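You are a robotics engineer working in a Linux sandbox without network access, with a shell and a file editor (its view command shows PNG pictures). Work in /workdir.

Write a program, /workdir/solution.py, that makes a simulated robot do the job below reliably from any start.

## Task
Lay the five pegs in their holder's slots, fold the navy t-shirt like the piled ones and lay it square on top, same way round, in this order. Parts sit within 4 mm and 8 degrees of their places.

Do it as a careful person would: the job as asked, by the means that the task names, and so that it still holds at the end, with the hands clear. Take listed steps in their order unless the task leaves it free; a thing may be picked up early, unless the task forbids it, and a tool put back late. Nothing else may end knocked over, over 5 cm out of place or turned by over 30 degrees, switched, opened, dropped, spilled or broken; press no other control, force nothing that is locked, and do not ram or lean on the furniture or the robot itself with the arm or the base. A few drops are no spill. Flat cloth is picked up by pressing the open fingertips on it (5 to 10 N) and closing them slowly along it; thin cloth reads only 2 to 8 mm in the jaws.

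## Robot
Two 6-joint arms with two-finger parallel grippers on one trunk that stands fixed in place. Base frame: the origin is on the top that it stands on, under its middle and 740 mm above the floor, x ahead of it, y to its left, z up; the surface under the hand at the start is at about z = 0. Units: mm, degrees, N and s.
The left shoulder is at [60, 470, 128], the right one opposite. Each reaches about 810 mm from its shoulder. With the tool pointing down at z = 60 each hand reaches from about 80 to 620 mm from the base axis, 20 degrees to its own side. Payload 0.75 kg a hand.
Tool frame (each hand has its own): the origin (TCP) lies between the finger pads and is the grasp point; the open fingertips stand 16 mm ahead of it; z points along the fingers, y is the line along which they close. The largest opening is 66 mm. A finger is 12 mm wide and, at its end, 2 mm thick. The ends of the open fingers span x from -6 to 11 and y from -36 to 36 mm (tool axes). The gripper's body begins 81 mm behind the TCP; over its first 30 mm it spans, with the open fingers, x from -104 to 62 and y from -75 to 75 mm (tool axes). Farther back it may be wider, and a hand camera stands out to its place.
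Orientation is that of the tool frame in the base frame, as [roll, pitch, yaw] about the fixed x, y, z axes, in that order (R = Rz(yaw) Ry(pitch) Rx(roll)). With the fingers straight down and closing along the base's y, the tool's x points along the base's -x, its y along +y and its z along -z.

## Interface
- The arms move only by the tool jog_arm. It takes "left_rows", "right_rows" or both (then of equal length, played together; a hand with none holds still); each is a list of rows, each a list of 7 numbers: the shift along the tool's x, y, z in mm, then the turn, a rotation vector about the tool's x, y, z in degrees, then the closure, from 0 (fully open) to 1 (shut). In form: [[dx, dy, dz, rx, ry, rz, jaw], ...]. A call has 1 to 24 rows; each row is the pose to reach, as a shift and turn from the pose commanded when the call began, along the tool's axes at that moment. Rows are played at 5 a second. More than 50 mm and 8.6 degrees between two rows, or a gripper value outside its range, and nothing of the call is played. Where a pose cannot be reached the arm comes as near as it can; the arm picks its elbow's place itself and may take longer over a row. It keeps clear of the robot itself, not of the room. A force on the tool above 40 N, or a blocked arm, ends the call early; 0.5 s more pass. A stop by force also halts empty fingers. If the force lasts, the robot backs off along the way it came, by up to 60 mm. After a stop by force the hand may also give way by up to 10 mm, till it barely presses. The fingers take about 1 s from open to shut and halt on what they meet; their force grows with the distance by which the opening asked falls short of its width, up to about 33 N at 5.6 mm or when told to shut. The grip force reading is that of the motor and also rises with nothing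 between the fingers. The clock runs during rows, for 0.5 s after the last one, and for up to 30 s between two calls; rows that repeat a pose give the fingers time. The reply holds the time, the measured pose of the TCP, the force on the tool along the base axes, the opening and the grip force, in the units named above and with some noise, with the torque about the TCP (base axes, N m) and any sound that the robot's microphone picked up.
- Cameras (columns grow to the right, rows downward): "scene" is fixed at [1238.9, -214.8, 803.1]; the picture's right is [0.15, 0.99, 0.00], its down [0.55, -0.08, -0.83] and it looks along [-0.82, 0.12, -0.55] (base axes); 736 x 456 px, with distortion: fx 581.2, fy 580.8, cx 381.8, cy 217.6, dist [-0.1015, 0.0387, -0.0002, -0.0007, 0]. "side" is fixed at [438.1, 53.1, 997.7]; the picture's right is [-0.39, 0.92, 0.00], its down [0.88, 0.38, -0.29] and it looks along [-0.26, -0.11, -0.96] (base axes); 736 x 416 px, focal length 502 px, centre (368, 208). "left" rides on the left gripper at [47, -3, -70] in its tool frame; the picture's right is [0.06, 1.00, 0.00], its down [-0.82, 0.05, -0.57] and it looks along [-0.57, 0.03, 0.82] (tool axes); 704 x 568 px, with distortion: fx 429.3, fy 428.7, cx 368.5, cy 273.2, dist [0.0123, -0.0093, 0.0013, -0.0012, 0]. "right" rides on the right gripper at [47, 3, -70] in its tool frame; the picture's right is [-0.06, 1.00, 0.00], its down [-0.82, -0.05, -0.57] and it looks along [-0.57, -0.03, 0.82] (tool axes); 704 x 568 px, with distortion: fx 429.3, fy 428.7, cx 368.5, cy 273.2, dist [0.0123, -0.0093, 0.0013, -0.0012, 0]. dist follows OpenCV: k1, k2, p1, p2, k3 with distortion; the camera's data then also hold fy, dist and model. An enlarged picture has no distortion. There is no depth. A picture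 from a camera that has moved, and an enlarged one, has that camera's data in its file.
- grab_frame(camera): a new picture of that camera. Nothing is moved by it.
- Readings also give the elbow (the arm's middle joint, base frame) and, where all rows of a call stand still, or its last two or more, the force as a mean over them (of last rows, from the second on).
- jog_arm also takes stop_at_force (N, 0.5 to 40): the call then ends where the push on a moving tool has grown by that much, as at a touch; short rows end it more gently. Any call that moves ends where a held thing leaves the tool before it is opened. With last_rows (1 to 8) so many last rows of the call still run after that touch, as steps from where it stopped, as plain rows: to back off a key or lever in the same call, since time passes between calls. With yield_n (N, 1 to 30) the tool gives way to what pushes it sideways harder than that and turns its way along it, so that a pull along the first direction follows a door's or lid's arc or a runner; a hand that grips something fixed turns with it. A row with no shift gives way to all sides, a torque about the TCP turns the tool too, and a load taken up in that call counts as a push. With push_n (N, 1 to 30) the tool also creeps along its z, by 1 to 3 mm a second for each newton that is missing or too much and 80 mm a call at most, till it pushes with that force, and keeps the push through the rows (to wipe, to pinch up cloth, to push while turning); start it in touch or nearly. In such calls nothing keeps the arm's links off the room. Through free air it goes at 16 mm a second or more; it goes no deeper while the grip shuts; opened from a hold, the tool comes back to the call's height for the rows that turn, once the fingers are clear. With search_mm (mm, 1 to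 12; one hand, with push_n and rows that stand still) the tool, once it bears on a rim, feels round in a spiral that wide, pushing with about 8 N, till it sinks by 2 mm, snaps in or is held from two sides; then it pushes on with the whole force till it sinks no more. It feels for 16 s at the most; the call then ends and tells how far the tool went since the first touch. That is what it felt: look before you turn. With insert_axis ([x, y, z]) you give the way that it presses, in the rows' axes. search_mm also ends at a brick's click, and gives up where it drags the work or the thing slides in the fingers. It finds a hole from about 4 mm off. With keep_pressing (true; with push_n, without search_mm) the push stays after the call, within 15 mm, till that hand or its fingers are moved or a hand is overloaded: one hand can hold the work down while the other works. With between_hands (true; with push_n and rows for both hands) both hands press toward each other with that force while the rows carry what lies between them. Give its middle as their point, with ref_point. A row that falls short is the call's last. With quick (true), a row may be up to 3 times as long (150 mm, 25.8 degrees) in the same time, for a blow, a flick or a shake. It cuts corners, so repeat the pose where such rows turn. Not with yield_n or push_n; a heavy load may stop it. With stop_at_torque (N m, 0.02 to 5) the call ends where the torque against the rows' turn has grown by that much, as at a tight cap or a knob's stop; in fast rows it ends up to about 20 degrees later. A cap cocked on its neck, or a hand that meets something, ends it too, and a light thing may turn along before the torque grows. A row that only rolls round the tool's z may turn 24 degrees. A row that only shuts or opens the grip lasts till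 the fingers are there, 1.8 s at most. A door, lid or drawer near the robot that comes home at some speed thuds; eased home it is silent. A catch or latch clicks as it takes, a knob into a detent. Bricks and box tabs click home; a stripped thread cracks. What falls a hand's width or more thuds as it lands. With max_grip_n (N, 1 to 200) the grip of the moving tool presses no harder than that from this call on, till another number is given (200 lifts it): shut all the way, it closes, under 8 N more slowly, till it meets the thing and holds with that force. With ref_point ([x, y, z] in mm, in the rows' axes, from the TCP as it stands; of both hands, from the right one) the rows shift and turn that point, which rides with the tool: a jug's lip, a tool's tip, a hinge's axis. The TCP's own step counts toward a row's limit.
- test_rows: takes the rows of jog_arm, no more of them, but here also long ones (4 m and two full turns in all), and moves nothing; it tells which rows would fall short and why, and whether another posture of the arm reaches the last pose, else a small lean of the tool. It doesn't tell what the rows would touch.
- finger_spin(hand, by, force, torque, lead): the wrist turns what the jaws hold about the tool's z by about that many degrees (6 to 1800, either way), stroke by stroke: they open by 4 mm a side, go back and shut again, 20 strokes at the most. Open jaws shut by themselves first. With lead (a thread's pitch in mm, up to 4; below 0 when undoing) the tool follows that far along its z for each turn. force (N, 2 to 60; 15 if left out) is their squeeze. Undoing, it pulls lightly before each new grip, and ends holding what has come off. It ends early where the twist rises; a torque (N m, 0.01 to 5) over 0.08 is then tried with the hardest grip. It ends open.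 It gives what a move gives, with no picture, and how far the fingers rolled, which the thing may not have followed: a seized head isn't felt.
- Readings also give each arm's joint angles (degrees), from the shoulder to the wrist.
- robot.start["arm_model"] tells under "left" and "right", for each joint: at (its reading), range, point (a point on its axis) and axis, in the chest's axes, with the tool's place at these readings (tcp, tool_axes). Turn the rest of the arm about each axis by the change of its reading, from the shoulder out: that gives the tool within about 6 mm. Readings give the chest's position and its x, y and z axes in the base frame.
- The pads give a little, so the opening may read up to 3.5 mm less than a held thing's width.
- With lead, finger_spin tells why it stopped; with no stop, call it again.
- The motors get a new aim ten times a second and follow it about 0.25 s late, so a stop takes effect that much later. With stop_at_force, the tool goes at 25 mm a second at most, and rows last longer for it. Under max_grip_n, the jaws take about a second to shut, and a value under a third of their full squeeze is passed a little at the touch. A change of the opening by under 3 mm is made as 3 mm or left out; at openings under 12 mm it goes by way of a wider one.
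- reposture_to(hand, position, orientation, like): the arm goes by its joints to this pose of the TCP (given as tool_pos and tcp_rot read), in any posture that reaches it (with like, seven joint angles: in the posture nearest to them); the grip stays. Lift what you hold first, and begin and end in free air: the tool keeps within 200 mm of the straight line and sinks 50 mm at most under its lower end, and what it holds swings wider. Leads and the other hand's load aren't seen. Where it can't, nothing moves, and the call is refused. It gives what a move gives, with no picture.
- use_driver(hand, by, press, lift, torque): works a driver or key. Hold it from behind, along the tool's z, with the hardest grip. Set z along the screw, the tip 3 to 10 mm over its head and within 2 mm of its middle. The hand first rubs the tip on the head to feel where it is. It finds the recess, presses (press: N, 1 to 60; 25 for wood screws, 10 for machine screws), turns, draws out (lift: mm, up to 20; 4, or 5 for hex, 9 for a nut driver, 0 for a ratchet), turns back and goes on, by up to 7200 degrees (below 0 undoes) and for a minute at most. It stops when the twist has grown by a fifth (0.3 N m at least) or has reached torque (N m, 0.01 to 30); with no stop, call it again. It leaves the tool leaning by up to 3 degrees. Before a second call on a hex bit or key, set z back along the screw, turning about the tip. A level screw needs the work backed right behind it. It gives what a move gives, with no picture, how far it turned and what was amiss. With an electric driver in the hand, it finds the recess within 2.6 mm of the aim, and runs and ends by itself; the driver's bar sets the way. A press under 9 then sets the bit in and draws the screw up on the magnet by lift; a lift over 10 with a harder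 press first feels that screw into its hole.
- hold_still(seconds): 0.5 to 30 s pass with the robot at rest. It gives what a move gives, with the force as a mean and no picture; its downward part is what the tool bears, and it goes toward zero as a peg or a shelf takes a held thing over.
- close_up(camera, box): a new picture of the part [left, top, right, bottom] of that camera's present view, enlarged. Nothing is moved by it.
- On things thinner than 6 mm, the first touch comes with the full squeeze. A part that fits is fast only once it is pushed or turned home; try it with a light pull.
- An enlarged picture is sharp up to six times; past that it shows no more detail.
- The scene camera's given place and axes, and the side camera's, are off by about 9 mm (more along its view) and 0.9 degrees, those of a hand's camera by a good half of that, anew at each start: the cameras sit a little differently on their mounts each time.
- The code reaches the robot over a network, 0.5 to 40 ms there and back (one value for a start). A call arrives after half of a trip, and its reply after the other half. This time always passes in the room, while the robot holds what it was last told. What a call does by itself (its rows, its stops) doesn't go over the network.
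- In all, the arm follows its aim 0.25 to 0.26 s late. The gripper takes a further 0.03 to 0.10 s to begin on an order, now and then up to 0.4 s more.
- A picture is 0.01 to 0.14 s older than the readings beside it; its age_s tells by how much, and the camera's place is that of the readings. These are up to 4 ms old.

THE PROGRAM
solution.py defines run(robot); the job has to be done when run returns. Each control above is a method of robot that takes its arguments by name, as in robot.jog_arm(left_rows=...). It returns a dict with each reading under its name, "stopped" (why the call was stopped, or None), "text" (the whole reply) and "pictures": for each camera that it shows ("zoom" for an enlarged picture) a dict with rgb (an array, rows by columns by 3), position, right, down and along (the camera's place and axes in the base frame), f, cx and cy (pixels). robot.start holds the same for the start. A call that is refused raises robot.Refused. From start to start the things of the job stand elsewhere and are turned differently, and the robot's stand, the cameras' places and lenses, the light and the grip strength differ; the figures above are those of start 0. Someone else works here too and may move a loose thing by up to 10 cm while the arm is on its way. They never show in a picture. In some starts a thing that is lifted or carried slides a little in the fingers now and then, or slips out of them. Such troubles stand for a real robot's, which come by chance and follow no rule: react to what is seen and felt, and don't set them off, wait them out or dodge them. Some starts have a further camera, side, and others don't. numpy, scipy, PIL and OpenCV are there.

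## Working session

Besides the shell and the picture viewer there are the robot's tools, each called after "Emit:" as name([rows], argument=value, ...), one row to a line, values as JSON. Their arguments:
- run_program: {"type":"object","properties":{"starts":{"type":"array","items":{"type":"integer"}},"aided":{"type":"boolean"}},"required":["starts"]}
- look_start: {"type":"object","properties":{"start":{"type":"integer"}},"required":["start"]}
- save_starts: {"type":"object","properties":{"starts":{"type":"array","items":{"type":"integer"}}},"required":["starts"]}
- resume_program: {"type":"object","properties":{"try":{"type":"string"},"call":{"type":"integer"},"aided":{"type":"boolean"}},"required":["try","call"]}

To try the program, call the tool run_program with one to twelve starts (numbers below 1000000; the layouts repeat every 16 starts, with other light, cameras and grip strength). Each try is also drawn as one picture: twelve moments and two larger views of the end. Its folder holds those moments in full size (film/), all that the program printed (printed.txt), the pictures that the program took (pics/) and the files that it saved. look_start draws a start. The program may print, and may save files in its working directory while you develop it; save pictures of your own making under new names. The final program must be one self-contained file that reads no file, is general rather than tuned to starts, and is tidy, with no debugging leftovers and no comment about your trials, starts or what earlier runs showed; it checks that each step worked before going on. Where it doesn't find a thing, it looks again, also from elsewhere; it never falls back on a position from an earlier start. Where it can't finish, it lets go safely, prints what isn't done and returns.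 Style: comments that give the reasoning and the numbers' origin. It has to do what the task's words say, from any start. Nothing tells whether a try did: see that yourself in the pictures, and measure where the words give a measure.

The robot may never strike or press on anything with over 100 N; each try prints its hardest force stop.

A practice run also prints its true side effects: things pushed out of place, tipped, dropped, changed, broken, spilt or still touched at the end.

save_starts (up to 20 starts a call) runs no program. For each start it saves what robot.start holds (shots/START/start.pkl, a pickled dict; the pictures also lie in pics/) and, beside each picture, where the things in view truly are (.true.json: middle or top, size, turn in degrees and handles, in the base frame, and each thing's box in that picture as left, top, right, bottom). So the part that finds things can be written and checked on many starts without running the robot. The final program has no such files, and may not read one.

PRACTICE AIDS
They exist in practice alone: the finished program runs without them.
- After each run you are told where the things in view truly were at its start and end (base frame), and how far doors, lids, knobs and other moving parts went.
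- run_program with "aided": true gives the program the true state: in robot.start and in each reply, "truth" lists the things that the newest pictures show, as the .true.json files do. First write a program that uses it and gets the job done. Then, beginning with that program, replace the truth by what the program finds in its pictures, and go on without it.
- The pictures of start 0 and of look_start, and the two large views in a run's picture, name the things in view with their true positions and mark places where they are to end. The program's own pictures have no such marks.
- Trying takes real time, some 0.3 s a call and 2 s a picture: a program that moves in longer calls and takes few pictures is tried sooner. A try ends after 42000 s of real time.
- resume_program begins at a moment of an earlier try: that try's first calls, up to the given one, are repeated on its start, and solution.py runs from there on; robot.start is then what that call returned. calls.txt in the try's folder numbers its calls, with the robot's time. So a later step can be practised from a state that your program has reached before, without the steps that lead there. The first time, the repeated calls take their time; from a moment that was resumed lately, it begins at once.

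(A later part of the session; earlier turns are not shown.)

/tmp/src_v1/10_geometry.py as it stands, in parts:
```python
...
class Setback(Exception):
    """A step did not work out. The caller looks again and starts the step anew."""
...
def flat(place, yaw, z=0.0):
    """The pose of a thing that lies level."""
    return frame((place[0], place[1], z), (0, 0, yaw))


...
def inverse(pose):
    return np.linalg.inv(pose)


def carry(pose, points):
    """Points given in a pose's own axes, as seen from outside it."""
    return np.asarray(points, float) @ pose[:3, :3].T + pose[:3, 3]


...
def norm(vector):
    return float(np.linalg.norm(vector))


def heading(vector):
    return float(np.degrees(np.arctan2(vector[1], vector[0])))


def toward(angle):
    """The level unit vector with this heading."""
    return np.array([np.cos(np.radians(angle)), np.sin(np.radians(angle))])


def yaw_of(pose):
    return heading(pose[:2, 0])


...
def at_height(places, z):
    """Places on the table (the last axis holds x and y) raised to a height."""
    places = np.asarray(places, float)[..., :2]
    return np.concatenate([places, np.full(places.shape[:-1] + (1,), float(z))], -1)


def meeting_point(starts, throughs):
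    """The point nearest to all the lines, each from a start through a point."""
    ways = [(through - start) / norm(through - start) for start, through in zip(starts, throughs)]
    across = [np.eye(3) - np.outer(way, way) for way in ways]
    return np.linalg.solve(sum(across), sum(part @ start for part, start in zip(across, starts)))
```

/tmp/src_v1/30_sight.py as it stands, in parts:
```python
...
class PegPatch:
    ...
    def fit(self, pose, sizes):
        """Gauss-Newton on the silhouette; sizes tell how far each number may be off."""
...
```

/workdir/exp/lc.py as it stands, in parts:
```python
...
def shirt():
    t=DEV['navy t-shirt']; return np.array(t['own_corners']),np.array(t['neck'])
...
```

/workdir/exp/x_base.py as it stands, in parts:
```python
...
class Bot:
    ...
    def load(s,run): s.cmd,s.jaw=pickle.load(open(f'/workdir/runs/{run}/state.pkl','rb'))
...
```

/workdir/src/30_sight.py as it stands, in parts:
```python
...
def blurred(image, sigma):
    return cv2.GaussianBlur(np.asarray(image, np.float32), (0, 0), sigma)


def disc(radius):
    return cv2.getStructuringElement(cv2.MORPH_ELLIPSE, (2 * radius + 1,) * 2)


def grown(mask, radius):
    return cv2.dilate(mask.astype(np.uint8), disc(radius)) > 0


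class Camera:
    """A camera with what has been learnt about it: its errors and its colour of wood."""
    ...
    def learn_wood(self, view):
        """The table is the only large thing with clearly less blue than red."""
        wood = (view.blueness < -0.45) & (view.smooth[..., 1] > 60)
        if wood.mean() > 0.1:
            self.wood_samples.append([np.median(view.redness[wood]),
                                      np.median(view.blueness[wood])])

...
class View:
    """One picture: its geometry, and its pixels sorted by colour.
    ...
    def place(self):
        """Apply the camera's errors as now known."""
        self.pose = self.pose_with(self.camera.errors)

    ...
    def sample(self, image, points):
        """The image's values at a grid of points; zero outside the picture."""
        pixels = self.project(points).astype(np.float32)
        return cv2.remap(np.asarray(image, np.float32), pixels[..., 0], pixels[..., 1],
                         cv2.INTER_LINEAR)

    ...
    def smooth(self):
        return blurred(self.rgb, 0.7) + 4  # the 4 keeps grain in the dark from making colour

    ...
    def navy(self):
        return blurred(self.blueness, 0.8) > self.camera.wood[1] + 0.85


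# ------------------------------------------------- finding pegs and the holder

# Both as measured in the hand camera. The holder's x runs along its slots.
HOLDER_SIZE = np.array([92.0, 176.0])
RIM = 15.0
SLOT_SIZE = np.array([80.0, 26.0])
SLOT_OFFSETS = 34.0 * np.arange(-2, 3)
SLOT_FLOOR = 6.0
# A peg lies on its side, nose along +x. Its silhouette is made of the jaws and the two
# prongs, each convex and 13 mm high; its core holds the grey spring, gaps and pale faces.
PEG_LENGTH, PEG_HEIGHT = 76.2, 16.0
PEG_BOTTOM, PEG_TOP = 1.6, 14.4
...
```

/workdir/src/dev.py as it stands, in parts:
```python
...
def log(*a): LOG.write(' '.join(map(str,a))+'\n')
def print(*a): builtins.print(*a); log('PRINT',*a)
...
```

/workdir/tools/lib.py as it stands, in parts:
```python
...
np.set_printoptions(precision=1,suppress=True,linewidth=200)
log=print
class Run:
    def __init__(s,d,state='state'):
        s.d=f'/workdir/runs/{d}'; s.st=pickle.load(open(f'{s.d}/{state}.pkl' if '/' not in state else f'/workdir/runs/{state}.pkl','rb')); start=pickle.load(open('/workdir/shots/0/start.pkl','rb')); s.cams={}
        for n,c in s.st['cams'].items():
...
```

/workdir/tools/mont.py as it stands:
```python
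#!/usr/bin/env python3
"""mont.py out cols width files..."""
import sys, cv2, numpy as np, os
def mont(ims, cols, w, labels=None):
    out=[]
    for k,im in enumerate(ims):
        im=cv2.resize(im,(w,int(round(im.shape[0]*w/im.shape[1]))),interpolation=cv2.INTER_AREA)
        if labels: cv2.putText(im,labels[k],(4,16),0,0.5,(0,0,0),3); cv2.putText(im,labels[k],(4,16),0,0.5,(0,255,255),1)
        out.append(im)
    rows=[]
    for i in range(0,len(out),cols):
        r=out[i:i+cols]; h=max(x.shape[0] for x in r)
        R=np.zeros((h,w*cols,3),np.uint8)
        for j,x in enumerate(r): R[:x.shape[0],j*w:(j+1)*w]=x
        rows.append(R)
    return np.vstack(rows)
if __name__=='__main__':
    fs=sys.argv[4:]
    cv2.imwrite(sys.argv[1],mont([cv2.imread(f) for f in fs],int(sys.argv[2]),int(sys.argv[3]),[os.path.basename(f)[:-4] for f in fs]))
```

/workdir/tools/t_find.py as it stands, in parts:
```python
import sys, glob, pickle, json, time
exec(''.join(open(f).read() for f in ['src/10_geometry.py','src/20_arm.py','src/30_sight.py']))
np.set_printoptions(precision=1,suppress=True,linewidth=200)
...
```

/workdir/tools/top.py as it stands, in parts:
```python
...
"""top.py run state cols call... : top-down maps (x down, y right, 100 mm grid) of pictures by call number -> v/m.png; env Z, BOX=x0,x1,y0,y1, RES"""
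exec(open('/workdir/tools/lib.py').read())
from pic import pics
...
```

View /workdir/v/m.png

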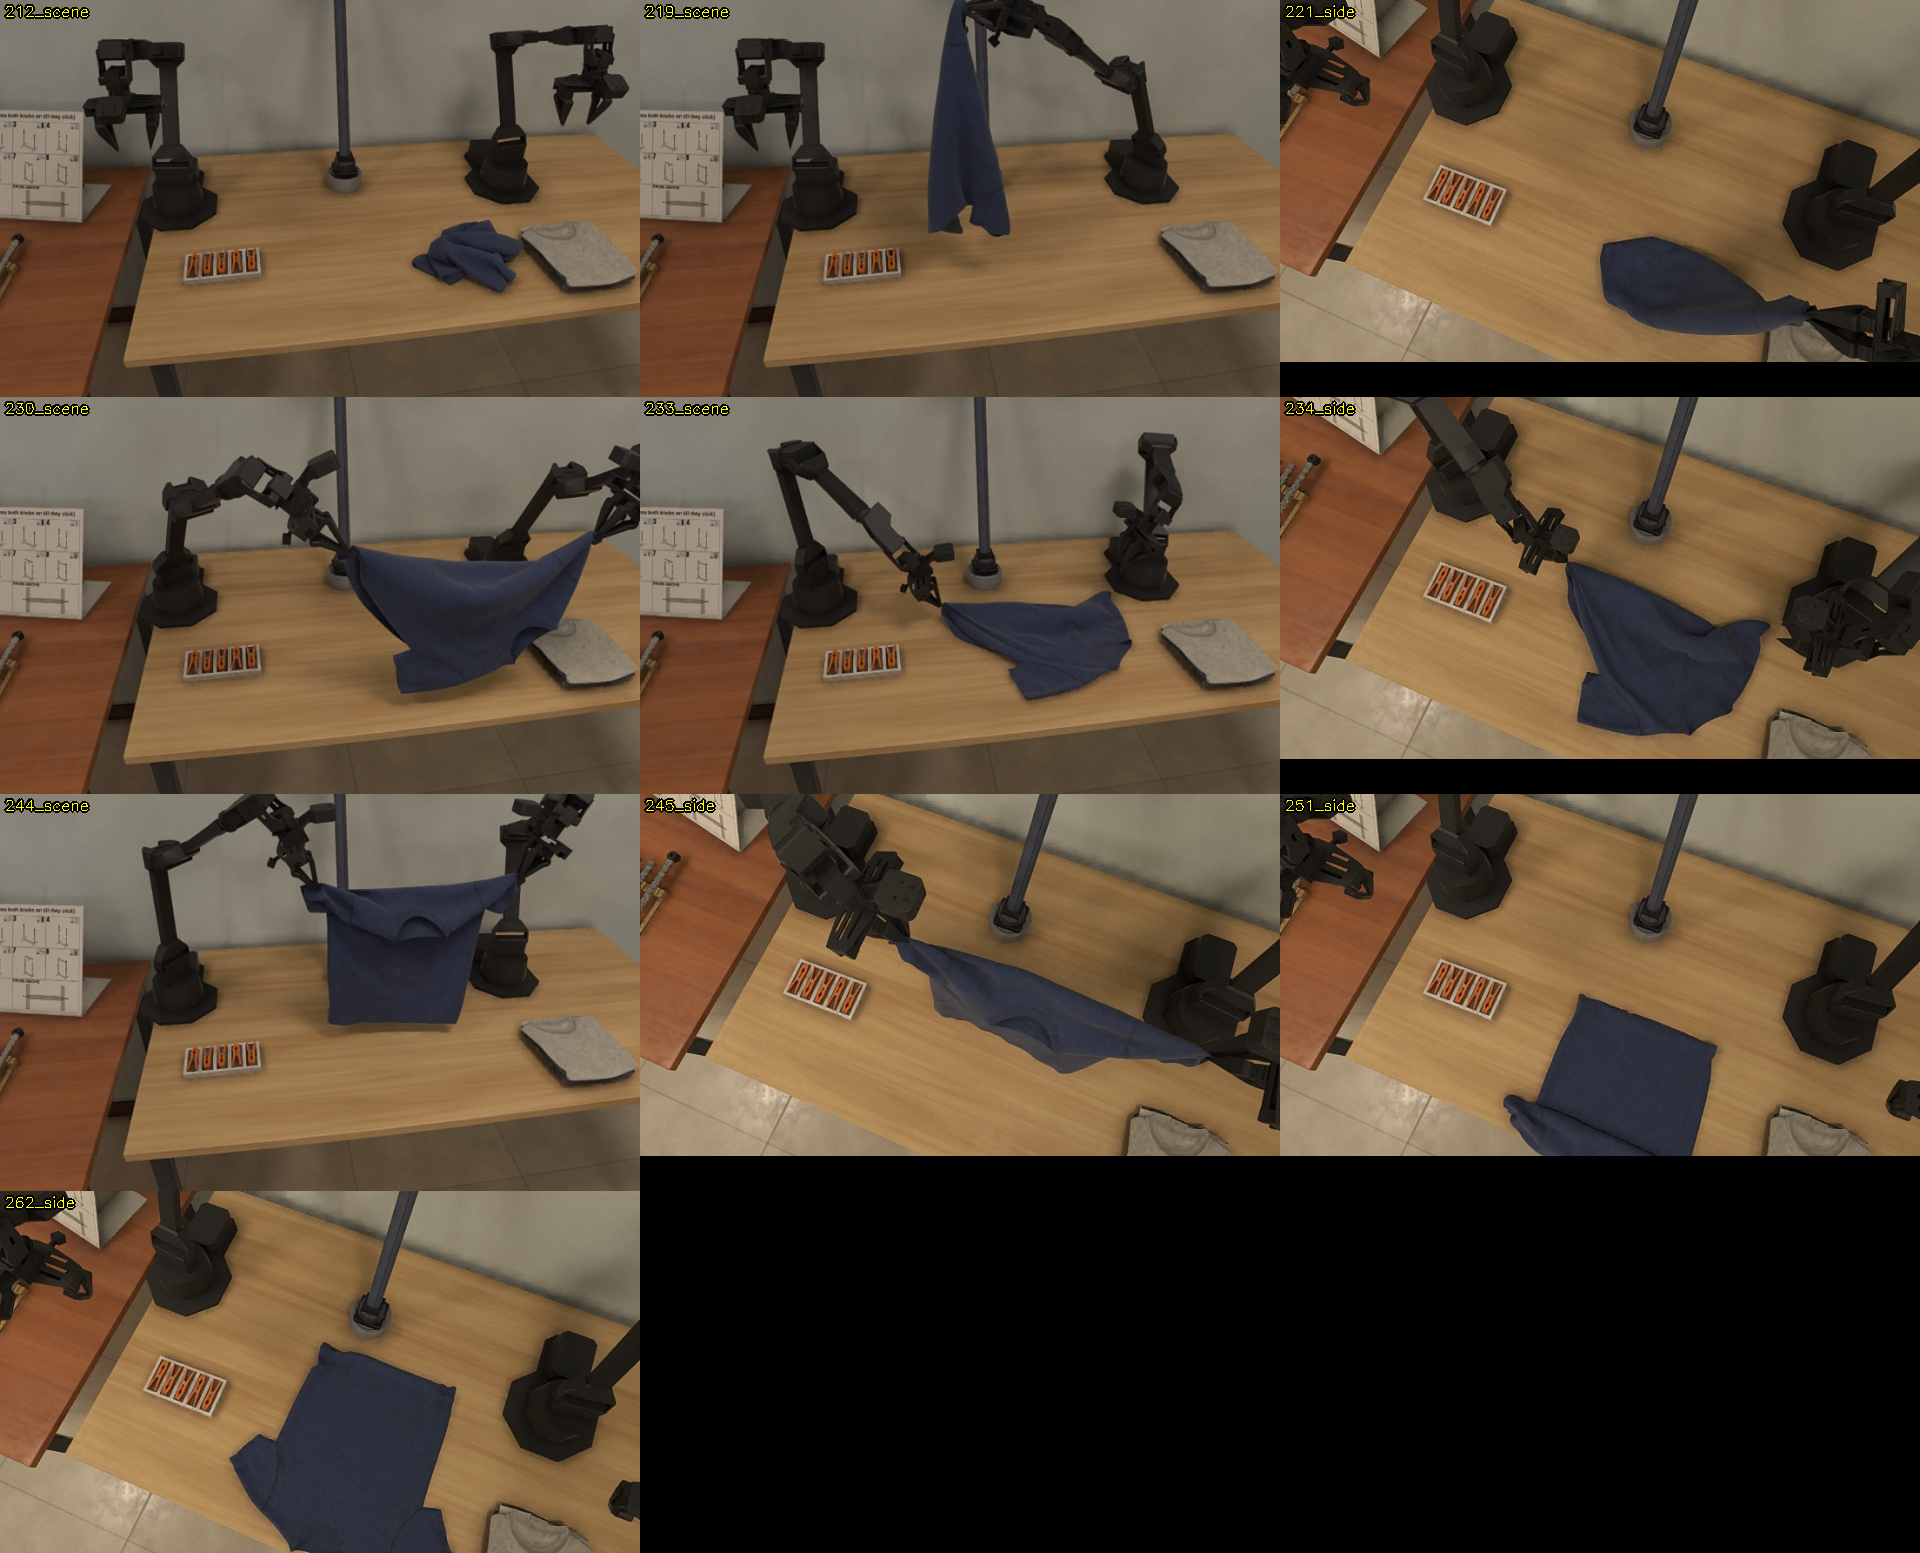

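```bash
cd /workdir && ls runs/0{29,32,34}_start0/pics | grep png | tr '\n' ' '; python3 tools/mont.py v/m.png 3 640 $(ls runs/029_start0/pics/*side.png) $(ls runs/032_start0/pics/*side.png | head -1) $(ls runs/034_start0/pics/*.png | grep -v scene | tail -n +1) ; grep -v "^friction\|^    pic\|^    t=" runs/029_start0/log.txt runs/032_start0/log.txt runs/034_start0/log.txt | cut -c18-220
```

```text
266_side.png 280_scene.png 281_side.png 299_scene.png 300_side.png 303_side.png 310_scene.png 311_side.png 312_scene.png 317_left.png 319_left.png 322_scene.png 323_side.png 325_scene.png 327_scene.png 330_scene.png 331_scene.png 332_zoom.png 334_left.png 313_side.png 315_left.png 322_left.png 328_left.png 329_scene.png 330_scene.png 336_scene.png 337_side.png 339_scene.png 343_left.png 344_scene.png 345_side.png 346_scene.png 347_zoom.png 352_left.png 357_left.png 358_scene.png og.txt:PINCH 0 2.5 [('right', 2.4, array([ 397.2, -136.5,    5.2]), array([3.2, 9.5]), 24)]
og.txt:FOLD [ 397.2 -136.5] [398.  95.] [399.3  93.1   9.5] 2.4
og.txt:PINCH 0 2.7 [('left', 1.8, array([393. , 313.7,   5.2]), array([ 4. , -6.3]), 24)]
og.txt:FOLD [393.  313.7] [395.  70.] [399.3  73.7  11.1] 1.8
og.txt:  SHIRT [[145, 251, 3], [134, -87, 4], [400, 56, 10], [403, 109, 38]] [550.0, 69.0, 2.0] 0.55 41.0
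og.txt:SAVED s0 after call 235
og.txt:PINCH 0 2.3 [('right', 2.1, array([148.2, -75.3,   3. ]), array([0.2, 3.7]), 24)]
og.txt:FOLD [148.2 -75.3] [100.  52.] [92.9 52.5 11.6] 2.1
og.txt:PINCH 0 1.9 [('left', 0.0, array([159.1, 241.5,   4.4]), array([ 0.1, -1.5]), 24)]
og.txt:PINCH 1 2.8 [('left', 2.1, array([153. , 240.1,   4.8]), array([-1. , -2.9]), 24)]
og.txt:FOLD [153.  240.1] [ 95. 116.] [ 95.4 119.4   9.8] 1.8
og.txt:  SHIRT [[88, 111, 24], [69, 61, 19], [386, 59, 11], [391, 113, 35]] [539.0, 63.0, 2.0] 0.5 40.0
og.txt:SAVED s1 after call 253
og.txt:PINCH 0 7.7 [('left', 8.4, array([110.8, 165.7,   2.8]), array([ 2.8, -3.3]), 32), ('right', 2.8, array([104.8,   5.4,   3. ]), array([-5.2, 15.4]), 32)]
og.txt:W 8.4 2.8
og.txt:  SHIRT [[547, 103, 2], [506, 45, 42], [381, 59, 15], [415, 108, 22]] [531.0, 57.0, 2.0] 0.26 52.0
og.txt:SAVED s1 after call 261
og.txt:CORNER [321.9 168.1]
og.txt:SCOOP down [-1.1 -1.3  1.3] [-6.7  7.6  9. ]
og.txt:   retry last leg
og.txt:SCOOP in [ 1.2 -0.5  5.4] [-2.9  2.6  0. ]
og.txt:SCOOP 7.3 [349.1 146.4  14. ] [ 3.  -3.5  1. ]
og.txt:SAVED s2 after call 269
og.txt:  SHIRT [[261, 447, 209], [346, 420, 100], [322, 337, 59], [320, 392, 238]] [239.0, 404.0, 179.0] 0.11 424.0
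og.txt:W 6.6
og.txt:SAVED s3 after call 273
og.txt:  SHIRT [[356, 540, 43], [368, 450, 43], [355, 350, 3], [418, 474, 61]] [316.0, 468.0, 43.0] 0.19 214.0
og.txt:  SHIRT [[356, 542, 47], [369, 448, 43], [373, 345, 3], [431, 486, 50]] [341.0, 489.0, 47.0] 0.27 92.0
og.txt:  SHIRT [[355, 541, 46], [369, 448, 43], [373, 345, 3], [431, 485, 50]] [340.0, 487.0, 43.0] 0.27 85.0
og.txt:SAVED s4 after call 284
og.txt:[('navy t-shirt', [442.0, 505.0, 54.0]), ('piled t-shirt', [412.0, 508.0, 31.0]), ('piled t-shirt', [399.0, 513.0, 10.0])]
og.txt:PILE [([399.0, 513.0, 10.0], 91.0), ([412.0, 508.0, 31.0], 94.0)]
og.txt:STROKE 2 100 0 -0.0
og.txt:PUSHED [-0.4 -1.4 -5.7] [ 5.3 -0.5 -1.6]
og.txt:PILE [([296.0, 503.0, 10.0], 94.0), ([298.0, 502.0, 31.0], 96.0)]
og.txt:STROKE 3 178 -14 26.905525098159778
og.txt:PUSHED [2.6 6.1 3.7] [ 1.1  7.8 11.5]
og.txt:  SHIRT [[547, 103, 2], [506, 45, 42], [381, 59, 15], [415, 108, 22]] [531.0, 57.0, 2.0] 0.26 52.0
og.txt:PILE [([302.0, 339.0, 10.0], 85.0), ([300.0, 329.0, 31.0], 87.0)]
og.txt:SAVED s2 after call 276
og.txt:CORNERS [322.9 170. ] [313.4 -15.1]
og.txt:PINCH 0 7.6 [('left', 8.0, array([338.1, 164.6,   4.4]), array([ 5.2, -5.4]), 20), ('right', 6.6, array([326.5, -15.7,   4.4]), array([3.1, 9.3]), 20)]
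og.txt:SAVED s3 after call 280
og.txt:  SHIRT [[215, 380, 93], [214, 282, 84], [196, 322, 239], [203, 372, 217]] [196.0, 322.0, 104.0] 0.1 324.0
og.txt:W 8.0 4.5
og.txt:SAVED s4 after call 284
og.txt:  SHIRT [[226, 384, 52], [225, 283, 50], [345, 317, 57], [335, 367, 52]] [231.0, 324.0, 59.0] 0.22 89.0
og.txt:END [-0.5 -4.3  0.4] [-10.1   6.9  -0.9] [ 0. 20.]
og.txt:  SHIRT [[225, 384, 51], [224, 283, 49], [345, 317, 57], [335, 367, 53]] [230.0, 324.0, 57.0] 0.24 86.0
og.txt:PILE [([303.0, 338.0, 10.0], 85.0), ([300.0, 329.0, 31.0], 87.0)]
og.txt:SAVED s5 after call 294
og.txt:STROKE 0 100 0 -0.0
og.txt:PUSHED [-135.9   14.5   76. ] [ 1.3 -0.1  2.4]
og.txt:PILE [([334.0, 333.0, 10.0], 86.0), ([337.0, 324.0, 31.0], 89.0)]
og.txt:STROKE 1 205 14 -23.361870573036295
og.txt:PUSHED [-2.6 -2.4 -1.8] [ 3.3 -2.8 -2.7]
og.txt:PILE [([323.0, 528.0, 10.0], 95.0), ([330.0, 529.0, 31.0], 97.0)]
og.txt:  SHIRT [[252, 569, 45], [262, 470, 47], [376, 526, 57], [358, 573, 53]] [261.0, 513.0, 54.0] 0.25 84.0
og.txt:SAVED s6 after call 305
```

View /workdir/v/m.png

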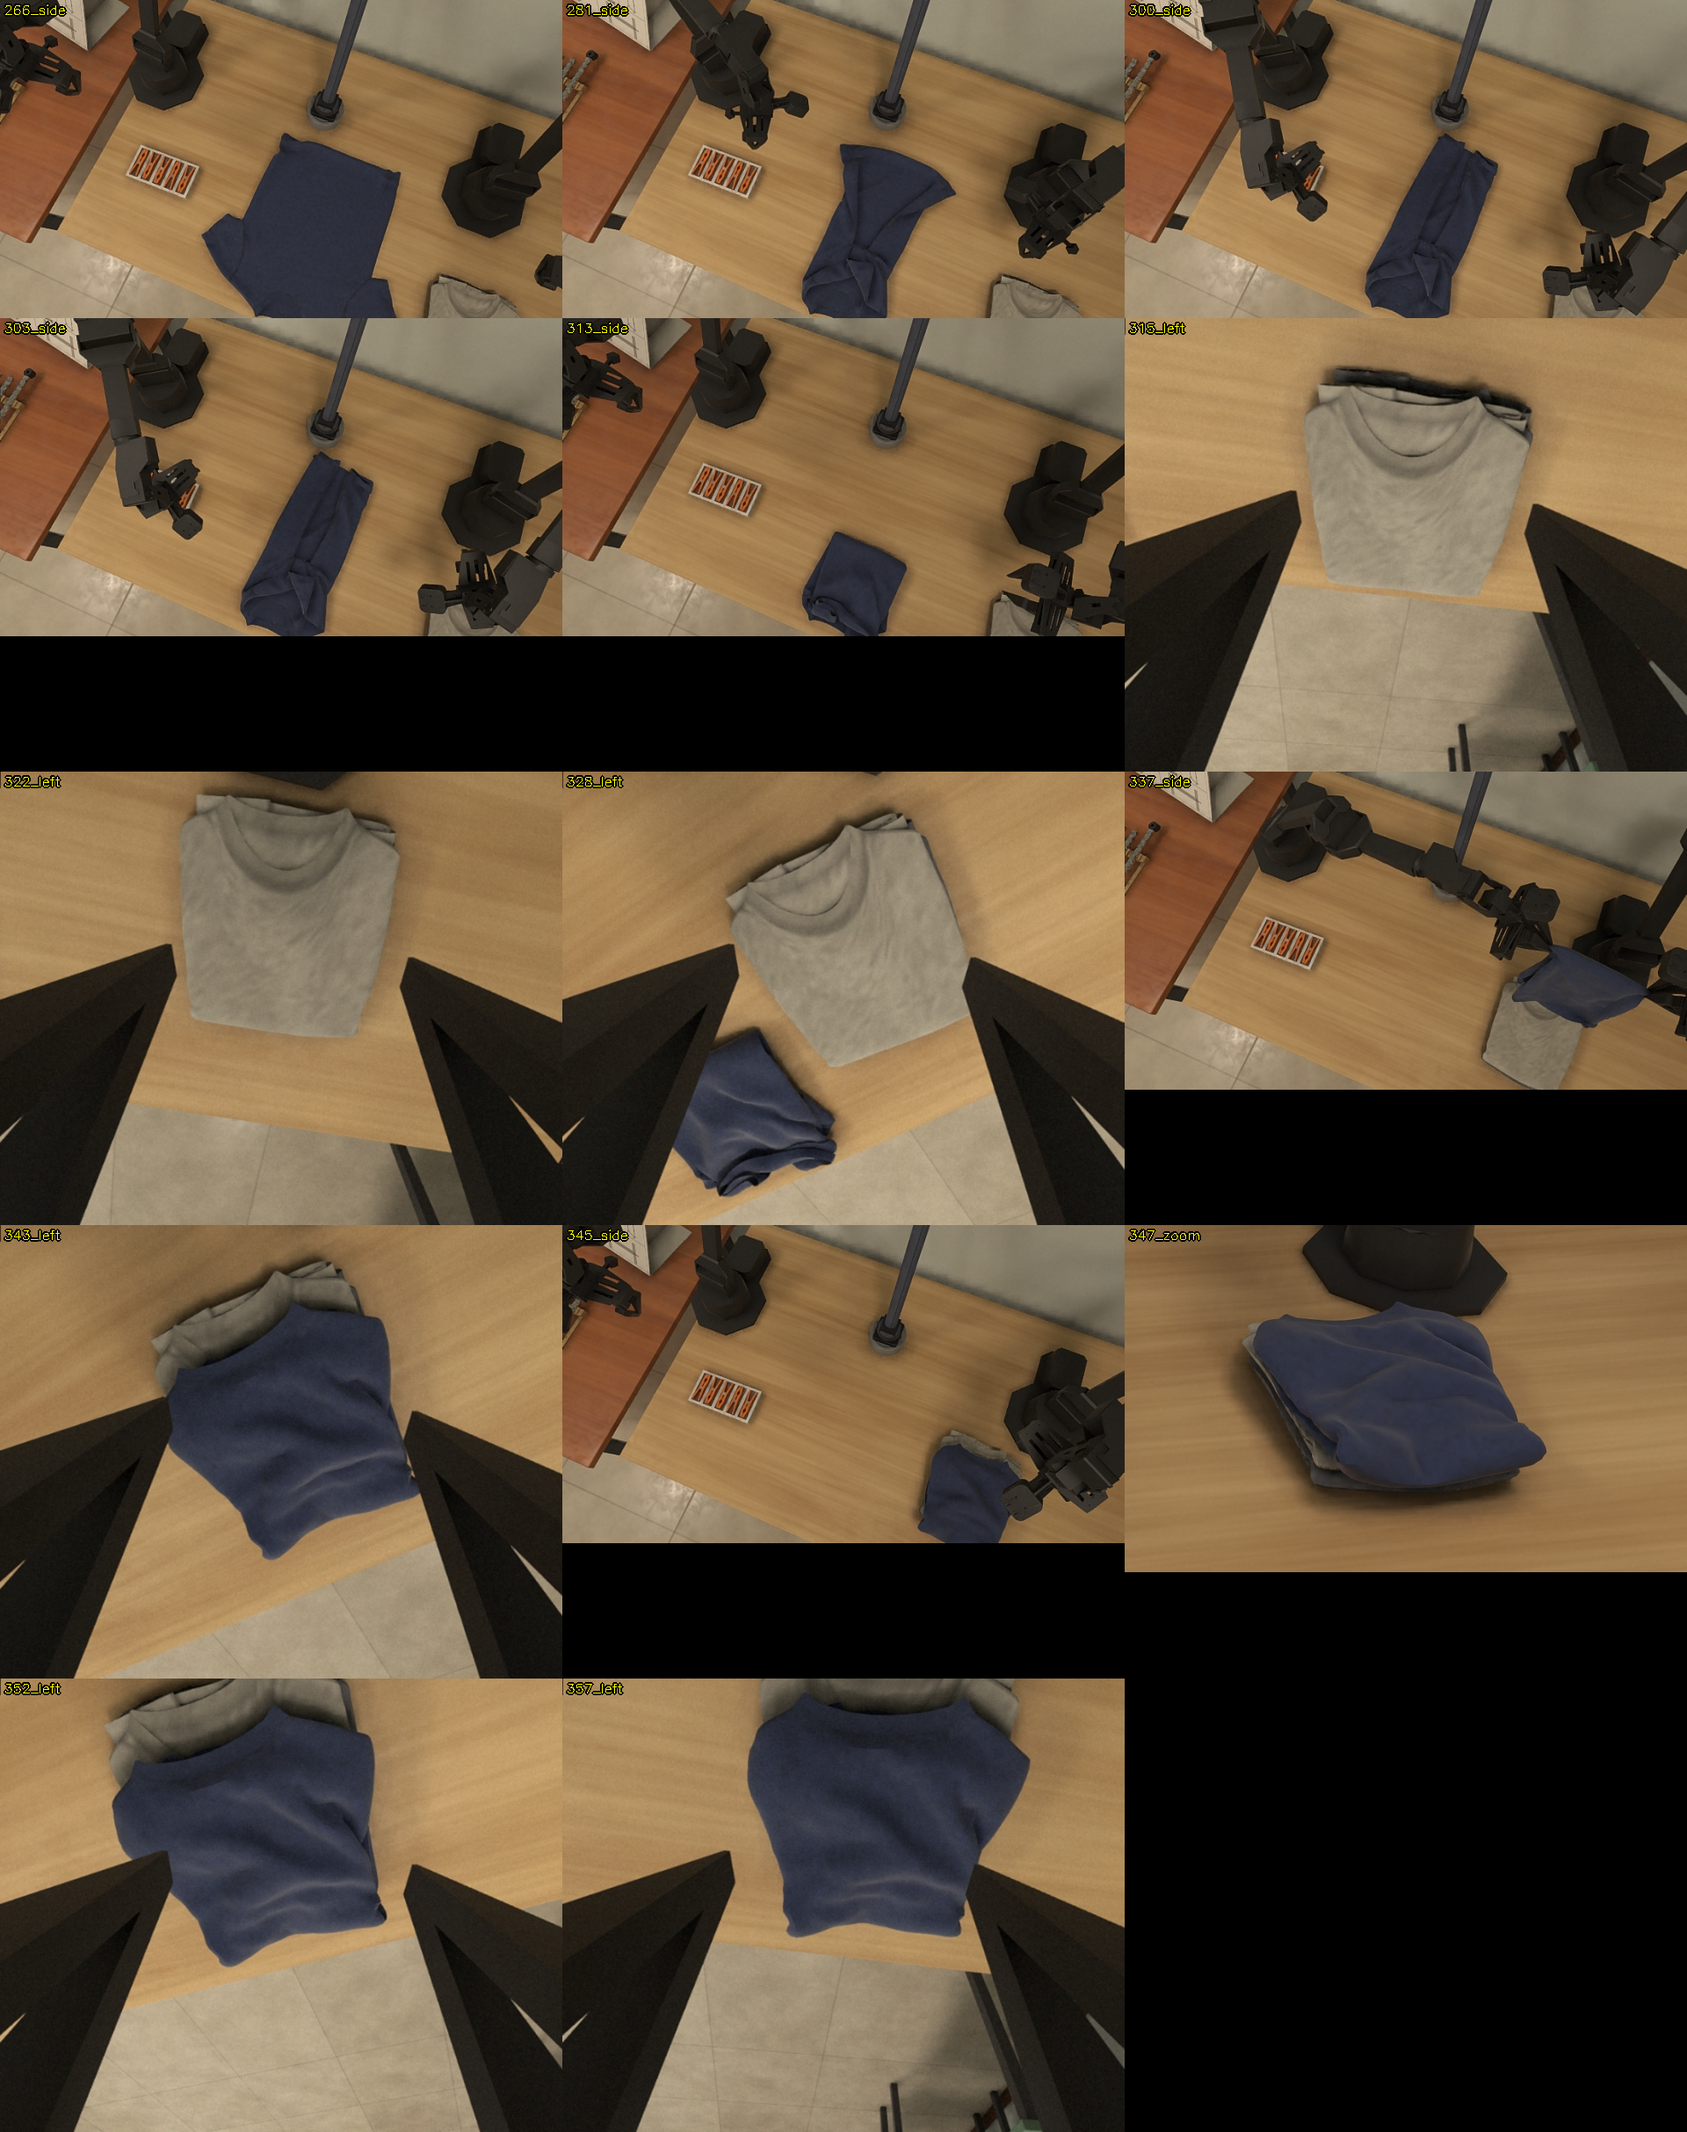

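```bash
cd /workdir && grep -h '!!' runs/0{14,15,16,17,18,19,20,21,22,23,24,25,26,27,28,29,30,31,32,33,34}_start0/log.txt | sed 's/miss=.*F=/F=/' | cut -c1-330; python3 - <<'E'
import json,glob
for s in range(16):
    T={}
    for f in glob.glob(f'/workdir/shots/{s}/pics/*.true.json'):
        d=json.load(open(f)); d=d if isinstance(d,list) else d.get('things',d)
        for t in d:
            if 'peg' not in t['name'] or 'holder' in t['name']: T[(t['name'],tuple(t['centre']))]=t
    print(s,[(k[0][:6],[int(v) for v in k[1]],t.get('yaw')) for k,t in sorted(T.items())], [int(v) for k,t in T.items() if 'navy' in k[0] for v in t['own_corners'][3]])
E
```

```text
    t=338.6 w=481 #205 n=19 l tip=[236.7 274.  104. ] F=[-0.6 -0.1 -2.4] w=0.0 !! stopped in row 3 (left hand): the held thing left the tool; the commanded pose is now the measured one ['stopped in row 3 (left hand): the held thing left the tool; the commanded pose is now the measured one']
    t=338.6 w=481 #205 n=19 r tip=[415.8  77.5  91.4] F=[ 0.2 -0.5 -2.4] w=1.8 !! stopped in row 3 (left hand): the held thing left the tool; the commanded pose is now the measured one ['stopped in row 3 (left hand): the held thing left the tool; the commanded pose is now the measured one']
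    t=369.1 w=285 #230 n=2 l tip=[239.4 255.4  23.3] F=[-1.6  1.6 -1.2] w=0.0 !! stopped in row 2 (left hand): the held thing left the tool; the commanded pose is now the measured one ['stopped in row 2 (left hand): the held thing left the tool; the commanded pose is now the measured one']
    t=378.8 w=328 #239 n=2 l tip=[192.2 256.9  22.5] F=[-0.5  1.5 -1.2] w=0.0 !! stopped in row 2 (left hand): the held thing left the tool; the commanded pose is now the measured one ['stopped in row 2 (left hand): the held thing left the tool; the commanded pose is now the measured one']
    t=319.9 w=262 #194 n=14 l tip=[371.7 347.2 360.6] F=[ 0.5 -0.2  0.7] w=3.1 !! stopped in row 4 (right hand): the held thing left the tool; the commanded pose is now the measured one ['stopped in row 4 (right hand): the held thing left the tool; the commanded pose is now the measured one']
    t=319.9 w=262 #194 n=14 r tip=[349.9 -14.2 108.6] F=[-1.7 -2.2 -1. ] w=0.3 !! stopped in row 4 (right hand): the held thing left the tool; the commanded pose is now the measured one ['stopped in row 4 (right hand): the held thing left the tool; the commanded pose is now the measured one']
    t=341.7 w=326 #207 n=24 l tip=[561.2 235.5  24.3] F=[ 0.4 -0.6  0.1] w=3.8 !! stopped in row 24 (right hand): the held thing left the tool; the commanded pose is now the measured one ['stopped in row 24 (right hand): the held thing left the tool; the commanded pose is now the measured one']
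    t=341.7 w=326 #207 n=24 r tip=[481.3 -83.3  28.8] F=[-2.8 -2.3  0.2] w=0.0 !! stopped in row 24 (right hand): the held thing left the tool; the commanded pose is now the measured one ['stopped in row 24 (right hand): the held thing left the tool; the commanded pose is now the measured one']
    t=382.4 w=248 #228 n=1 r tip=[237.7  68.   29.8] F=[-2.4 -6.  -0.7] w=0.0 !! stopped in row 1 (right hand): the held thing left the tool; the commanded pose is now the measured one ['stopped in row 1 (right hand): the held thing left the tool; the commanded pose is now the measured one']
    t=382.4 w=248 #228 n=1 l tip=[475.7 200.8  24.3] F=[1.6 0.  0.6] w=2.8 !! stopped in row 1 (right hand): the held thing left the tool; the commanded pose is now the measured one ['stopped in row 1 (right hand): the held thing left the tool; the commanded pose is now the measured one']
    t=402.8 w=405 #236 n=1 r tip=[298.7  58.5  32.4] F=[-4.2 -6.7 -0.7] w=0.0 !! stopped in row 1 (right hand): the held thing left the tool; the commanded pose is now the measured one ['stopped in row 1 (right hand): the held thing left the tool; the commanded pose is now the measured one']
    t=402.8 w=405 #236 n=1 l tip=[490.  127.6  29.5] F=[ 2.7 -2.2  0. ] w=3.1 !! stopped in row 1 (right hand): the held thing left the tool; the commanded pose is now the measured one ['stopped in row 1 (right hand): the held thing left the tool; the commanded pose is now the measured one']
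    t=468.2 w=190 #266 n=4 l tip=[330.3 176.4  18.8] F=[ 0.9 -0.7  0.6] w=50.4 !! stopped in row 3 (left hand): the force on the tool passed its limit at 42 N (the readings are from after the stop); the commanded pose is now the measured one ['stops so far: 1, the hardest at 42 N', 'stopped in row 3 (left hand): the force on the
    t=469.2 w=197 #267 n=2 l tip=[327.9 133.4  18.9] F=[-1.9  3.8  2. ] w=50.4 !! None ['stops so far: 1, the hardest at 42 N']
    t=470.8 w=221 #269 n=5 l tip=[325.8 147.3  12.1] F=[ 2.5 -3.8  3.3] w=8.4 !! None ['stops so far: 1, the hardest at 42 N']
    t=474.4 w=290 #271 n=15 l tip=[415.9 424.  136.1] F=[-3.8 -1.8 -1.5] w=8.0 !! None ['stops so far: 1, the hardest at 42 N']
    t=476.8 w=349 #274 n=9 l tip=[409.  585.7  56.3] F=[-3.4 -3.9  1.8] w=8.0 !! None ['stops so far: 1, the hardest at 42 N']
    t=478.6 w=374 #276 n=6 l tip=[406.5 628.8 153.7] F=[-0.7 -0.4 -2.5] w=25.5 !! None ['stops so far: 1, the hardest at 42 N']
    t=481.0 w=376 #277 n=9 l tip=[252.2 304.  303.8] F=[-1.9  2.6 -2.9] w=25.5 !! None ['stops so far: 1, the hardest at 42 N']
    t=483.2 w=378 #279 n=8 l tip=[277.6 495.3 268.8] F=[-1.  -1.8 -1. ] w=65.5 !! None ['stops so far: 1, the hardest at 42 N']
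    t=467.7 w=192 #265 n=4 l tip=[328.5 158.5  18.2] F=[ 2.1 -2.1  0.8] w=50.0 !! stopped in row 3 (left hand): the force on the tool passed its limit at 45 N (the readings are from after the stop); the commanded pose is now the measured one ['stops so far: 1, the hardest at 45 N', 'stopped in row 3 (left hand): the force on the
    t=469.0 w=203 #266 n=1 l tip=[360.1 135.4  22.5] F=[-2.9  2.6  0. ] w=49.0 !! None ['stops so far: 1, the hardest at 45 N']
    t=470.6 w=221 #268 n=5 l tip=[349.1 146.4  14. ] F=[ 3.  -3.5  1. ] w=7.3 !! None ['stops so far: 1, the hardest at 45 N']
    t=476.7 w=286 #270 n=24 l tip=[325.5 273.3 388.1] F=[ 4.3 -3.3  4.3] w=6.6 !! None ['stops so far: 1, the hardest at 45 N']
    t=479.1 w=311 #271 n=9 l tip=[299.6 395.8 386.5] F=[ 2.9 -0.5  3.7] w=6.6 !! None ['stops so far: 1, the hardest at 45 N']
    t=482.3 w=346 #274 n=13 l tip=[439.3 534.  176.7] F=[-4.5 -0.9 -2.1] w=6.6 !! None ['stops so far: 1, the hardest at 45 N']
    t=484.4 w=374 #276 n=7 l tip=[509.  600.4  62.5] F=[-9.2 -5.3  0.8] w=6.6 !! None ['stops so far: 1, the hardest at 45 N']
    t=486.2 w=397 #278 n=6 l tip=[532.3 627.7 154.1] F=[8.7 3.5 1.5] w=25.9 !! None ['stops so far: 1, the hardest at 45 N']
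    t=488.9 w=402 #279 n=11 l tip=[247.9 303.3 305.6] F=[ 0.3 -0.4 -2. ] w=25.9 !! None ['stops so far: 1, the hardest at 45 N']
    t=491.2 w=406 #283 n=8 l tip=[277.2 495.9 267.7] F=[ 0.6 -2.   2. ] w=65.5 !! None ['stops so far: 1, the hardest at 45 N']
    t=532.9 w=367 #295 n=10 l tip=[141.2 354.8  87.2] F=[ 0.7 -0.7  2.8] w=66.1 !! None ["left hand out of reach, approached as far as the arm can: row 9 (row 9: the arm would meet the robot's body; short by 27.0 mm and 0.0 degrees)"]
    t=533.6 w=367 #296 n=12 l tip=[141.2 354.8  87. ] F=[ 1.3 -0.1  2.4] w=66.1 !! None ["left hand out of reach, approached as far as the arm can: row 1 (row 1: the arm would meet the robot's body; short by 39.0 mm and 0.0 degrees)"]
0 [('navy t', [371, 252, 26], None), ('peg ho', [325, -342, 8], -177.0)] [363, 106, 7]
1 [('navy t', [316, 247, 26], None), ('peg ho', [268, -224, 8], 96.0)] [312, 101, 7]
2 [('navy t', [327, 300, 26], None), ('peg ho', [372, -128, 8], -8.0)] [331, 154, 7]
3 [('navy t', [361, 252, 26], None), ('peg ho', [198, -179, 8], -139.0), ('piled ', [309, 539, 31], 83.0)] [365, 106, 7]
4 [('navy t', [306, 82, 27], None), ('peg ho', [442, -390, 8], 133.0), ('piled ', [238, 293, 10], 98.0), ('piled ', [252, 294, 31], 101.0)] [309, -63, 7]
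5 [('navy t', [294, 174, 26], None), ('peg ho', [322, -246, 8], 167.0)] [244, 37, 7]
6 [('navy t', [375, 271, 26], None), ('peg ho', [275, -200, 8], -81.0)] [340, 129, 7]
7 [('navy t', [309, 256, 26], None), ('peg ho', [289, -337, 8], 85.0)] [295, 111, 7]
8 [('navy t', [278, 218, 26], None), ('peg ho', [375, -324, 8], 176.0)] [286, 75, 9]
9 [('navy t', [373, 273, 26], None), ('peg ho', [435, -227, 8], 77.0)] [379, 127, 7]
10 [('navy t', [294, 239, 26], None), ('peg ho', [342, -311, 8], -73.0)] [299, 93, 7]
11 [('navy t', [326, 178, 26], None), ('peg ho', [288, -412, 8], -102.0)] [356, 35, 7]
12 [('navy t', [341, 284, 26], None), ('peg ho', [286, -221, 8], 95.0)] [330, 139, 7]
13 [('navy t', [318, 49, 26], None), ('peg ho', [410, -444, 8], -91.0), ('piled ', [337, 344, 10], 101.0), ('piled ', [351, 345, 31], 104.0)] [346, -94, 7]
14 [('navy t', [292, 248, 26], None), ('peg ho', [409, -296, 8], 41.0)] [327, 106, 7]
15 [('navy t', [301, 265, 26], None), ('peg ho', [254, -193, 8], 97.0)] [288, 120, 7]
```

```bash
cd /workdir && python3 - <<'E'
import re
p='src/10_geometry.py'; s=open(p).read()
a=s.index('def meeting_point'); s=s[:a]+'''def within(pose, places):
    """Places on the table in the own axes of a level pose."""
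    return carry(inverse(pose), at_height(places, 0))[..., :2]


def placed(pose, places):
    """Places given in the own axes of a level pose, on the table."""
    return carry(pose, at_height(places, 0))[..., :2]


'''
open(p,'w').write(s)
p='src/30_sight.py'; s=open(p).read()
s=s.replace('''        return blurred(self.blueness, 0.8) > self.camera.wood[1] + 0.85

''','''        return blurred(self.blueness, 0.8) > self.camera.wood[1] + 0.85

    @cached_property
    def wood(self):
        """The table, but not the redder furniture beside it."""
        return self.lit & ~self.grey & ~self.navy & (self.orange < 0.3)

    @cached_property
    def clear(self):
        """Where neither the fingers nor an arm hide the table."""
        fingers = False if self.camera.fingers is None else self.camera.fingers
        return (self.lit | self.navy) & np.logical_not(fingers)

''')
open(p,'w').write(s)
E
cat > src/60_cloth_sight.py <<'E'
# ------------------------------------------------------------- finding cloth

def mirrored(half):
    """The polygon that is symmetric about its x axis and has this half."""
    return np.array(half + [(x, -y) for x, y in reversed(half)], float)


# Both as measured in the hand camera. The flat shirt's origin is midway between the corners
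# of its neck, with the hem toward -x; the pile's is its middle, with the collar toward -x.
SHIRT_OUTLINE = mirrored([(-12, 20), (0, 56), (-53, 143), (-115, 260), (-201, 212), (-200, 175),
                          (-473, 170)])
PILE_OUTLINE = mirrored([(110, 93), (-85, 102), (-118, 92)])


def off_outline(places, corners):
    """How far each place lies from the nearest side of a polygon."""
    sides = np.roll(corners, -1, axis=0) - corners
    offsets = places[:, None] - corners
    along = np.clip((offsets * sides).sum(-1) / (sides ** 2).sum(-1), 0, 1)
    return np.linalg.norm(offsets - along[..., None] * sides, axis=-1).min(1)


def fit_outline(edge, corners, guesses):
    """The level pose that lays a polygon on the edge points, and how far off each of them is."""
    def misses(place):
        return off_outline(within(flat(place, place[2]), edge), corners)
    fits = [least_squares(misses, [*guess[:2, 3], yaw_of(guess)], loss="soft_l1", f_scale=3,
                          x_scale=(1, 1, 0.4), max_nfev=40) for guess in guesses]
    best = min(fits, key=lambda fit: fit.cost)
    return flat(best.x, best.x[2]), best.fun


def utmost(places, way):
    """The middle of those places that lie farthest along a heading."""
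    along = places @ toward(way)
    return places[along > along.max() - 4].mean(0)


def largest_part(mask):
    """The largest connected part of a mask, without specks and thin streaks."""
    solid = cv2.morphologyEx(mask.astype(np.uint8), cv2.MORPH_OPEN, disc(2))
    count, labels, stats, _ = cv2.connectedComponentsWithStats(solid)
    return labels == (1 + stats[1:, cv2.CC_STAT_AREA].argmax() if count > 1 else -1)


class Chart:
    """The level z seen from above, each cell from the steepest and nearest view of it."""

    CELL = 2.0
    PLACES = np.stack(np.meshgrid(np.arange(30, 680, CELL), np.arange(-640, 820, CELL),
                                  indexing="ij"), -1)

    def __init__(self, views, z=4.0):
        points = at_height(self.PLACES, z)
        best, layers = np.zeros(points.shape[:2]), np.zeros(points.shape[:2] + (4,))
        for view in views:
            rays = points - view.pose[:3, 3]
            merit = (rays[..., 2] ** 2 / np.linalg.norm(rays, axis=-1) ** 3
                     * (view.sample(view.clear, points) > 0.99))
            shown = np.dstack([view.navy, view.grey, view.wood, np.log(view.smooth[..., 2])])
            layers[merit > best] = view.sample(shown, points)[merit > best]
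            best = np.maximum(best, merit)
        self.known = best > 0
        self.navy, self.grey, self.wood = np.moveaxis(layers[..., :3] > 0.5, -1, 0)
        self.shade = layers[..., 3]
        self.shirt = largest_part(self.navy)
        log_chart(self, views, z)  #dev

    @classmethod
    def values(cls, layer, places):
        """A layer's values at some places."""
        cells = (np.asarray(places, float) - cls.PLACES[0, 0]) / cls.CELL
        return map_coordinates(np.asarray(layer, float), np.moveaxis(cells, -1, 0), order=1,
                               mode="nearest")

    @classmethod
    def depth(cls, mask):
        """How far each cell lies inside a mask; below zero outside it."""
        inside, outside = (cv2.distanceTransform(part.astype(np.uint8), cv2.DIST_L2, 5)
                           for part in (mask, ~mask))
        return cls.CELL * (inside - outside)

    @classmethod
    def covered_by(cls, corners):
        """The mask of a polygon."""
        cells = np.round((corners - cls.PLACES[0, 0]) / cls.CELL).astype(np.int32)
        return cv2.fillPoly(np.zeros(cls.PLACES.shape[:2], np.uint8), [cells[:, ::-1]], 1) > 0

    def edge(self, mask):
        """Places along the mask's outer edge, but not where it only passes out of sight."""
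        contours, _ = cv2.findContours(mask.astype(np.uint8), cv2.RETR_EXTERNAL,
                                       cv2.CHAIN_APPROX_NONE)
        columns, rows = np.concatenate([np.zeros((0, 1, 2), int), *contours])[::2, 0].T
        seen = grown(self.known & ~grown(mask, 1), 4)[rows, columns]
        return self.PLACES[rows[seen], columns[seen]]

    def table(self):
        """The mask of the table top, which is convex."""
        wood = self.PLACES[largest_part(self.wood)].astype(np.float32)
        if len(wood) < 10000:
            raise Setback("the table is not to be seen")
        return self.covered_by(cv2.convexHull(wood)[:, 0])

    def cloth(self):
        """The places that the shirt covers."""
        if self.shirt.sum() < 100:
            raise Setback("the shirt is not to be seen")
        return self.PLACES[self.shirt]

    def grip_near(self, corner, yaw, opening):
        """The place and yaw nearest to a corner that have both fingertips on the cloth."""
        depth = self.depth(self.shirt | ~self.known)
        places = self.cloth()
        best = (np.inf, corner, yaw)
        for turn in range(-20, 21, 10):
            fingertips = placed(flat((0, 0), yaw + turn),
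                                list(itertools.product((-5, 5), (-opening / 2, opening / 2))))
            firm = self.values(depth, places[:, None] + fingertips).min(1) > 5
            costs = np.where(firm, np.linalg.norm(places - corner, axis=1) + abs(turn) / 10, np.inf)
            if costs.min() < best[0]:
                best = (costs.min(), places[costs.argmin()], yaw + turn)
        return best[1:]


def find_pile(chart, mask):
    """The pile's pose within a mask, turned less than 45 degrees from ahead, or None."""
    pile = largest_part(mask)
    edge = chart.edge(pile)
    # Its top covers 440 cm2, and half its outline is 100 edge points.
    if pile.sum() * Chart.CELL ** 2 < 22000 or len(edge) < 80:
        return None
    middle = Chart.PLACES[pile].mean(0)
    pose, misses = fit_outline(edge, PILE_OUTLINE, [flat(middle, yaw) for yaw in (-25, 0, 25)])
    log("  pile", pose[:2, 3], round(yaw_of(pose), 1), np.percentile(misses, [50, 80, 95]))  #dev
    return pose if np.median(misses) < 10 and abs(yaw_of(pose)) < 50 else None


E
cat >> src/dev.py <<'E'
def chart_picture(chart,views,z,box=None):
    pts=at_height(Chart.PLACES,z); best=np.zeros(pts.shape[:2]); im=np.zeros(pts.shape,'f4')
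    for v in views:
        r=pts-v.pose[:3,3]; m=r[...,2]**2/np.linalg.norm(r,axis=-1)**3*(v.sample(v.clear,pts)>.99); im[m>best]=v.sample(v.rgb[...,::-1],pts)[m>best]; best=np.maximum(best,m)
    im=(255*(im.clip(0,255)/255)**.6).astype('u1'); o=im.copy(); o[35::50]=255; o[:,20::50]=255; im=cv2.addWeighted(im,.8,o,.2,0)
    for p in chart.edge(chart.shirt): im[int((p[0]-30)/2),int((p[1]+640)/2)]=(0,255,0)
    return im
def log_chart(chart,views,z):
    DEV['charts']=DEV.get('charts',0)+1
    cv2.imwrite(f"chart_{DEV.get('calls',0):03d}_{DEV['charts']:02d}.jpg",chart_picture(chart,views,z),[1,92])
E
python3 - <<'E'
p='/workdir/tools/lib.py'; s=open(p).read()
s=s.replace("log=print\n","log=print\n_d=open('/workdir/src/dev.py').read(); exec(_d[_d.index('def chart_picture'):_d.index('def log_chart')])\ndef log_chart(*a): pass\n")
open(p,'w').write(s)
E
cat > tools/t_chart.py <<'E'
exec(open('/workdir/tools/lib.py').read())
ims=[]; out={}
for s in range(16):
    st=pickle.load(open(f'/workdir/shots/{s}/start.pkl','rb')); cam=Camera('scene'); v=View(cam,st['pictures']['scene']); cam.learn_wood(v); v=View(cam,st['pictures']['scene'])
    t=time.time(); c=Chart([v]); T=c.table(); c2=Chart([v],32); p=find_pile(c2,c2.grey&grown(T,5)); im=chart_picture(c,[v],4)
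    cv2.drawContours(im,cv2.findContours(T.astype('u1'),0,1)[0],-1,(255,255,0),1)
    if p is not None: cv2.polylines(im,[((placed(p,PILE_OUTLINE)-Chart.PLACES[0,0])/2).astype('i4')[:,::-1]],1,(0,0,255))
    print(s,round(time.time()-t,2),utmost(c.cloth(),-90),Chart.PLACES[:,320][T[:,320]][:,0].max()); ims.append(im); out[s]=(p,T,c.shirt)
pickle.dump(out,open('/workdir/v/layouts.pkl','wb'))
cv2.imwrite('/workdir/v/m.png',mont(ims,3,640,[str(s) for s in range(16)]))
E
python3 tools/t_chart.py
```

```text
  pile [446.  500.1] 1.5 [ 3.   5.5 10.1]
0 0.15 [386.6 113.2] 678.0
1 0.12 [324.  101.2] 600.0
2 0.12 [323.  165.3] 678.0
  pile [300.7 524.6] -8.0 [ 2.1  4.8 10.1]
3 0.12 [358.3  97.3] 576.0
  pile [268.3 287.6] 11.7 [ 4.4 55.7 85. ]
4 0.12 [324.8 -66.8] 560.0
  pile [360.5 436.1] 4.0 [2.2 4.5 6.1]
5 0.12 [255.3  31.3] 642.0
6 0.11 [330.3 119.3] 630.0
7 0.11 [305.  109.2] 638.0
  pile [357.1 518.7] -6.8 [2.7 6.  9.6]
8 0.13 [308.3  79.3] 618.0
9 0.11 [389.  123.1] 588.0
  pile [314.7 649.1] 9.6 [ 3.7 10.1 21.5]
10 0.13 [285.4 131.1] 576.0
11 0.11 [349.5  45.5] 578.0
12 0.11 [341.8 153.2] 670.0
  pile [322.4 342.7] 12.5 [3.9 6.6 8.6]
13 0.13 [ 319.4 -102.8] 670.0
  pile [311.3 538.8] 21.0 [ 3.  29.5 56.8]
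14 0.13 [336.6  95.2] 678.0
  pile [313.2 573.8] 31.8 [3.5 6.3 8.8]
15 0.14 [282.8  89.2] 626.0
```

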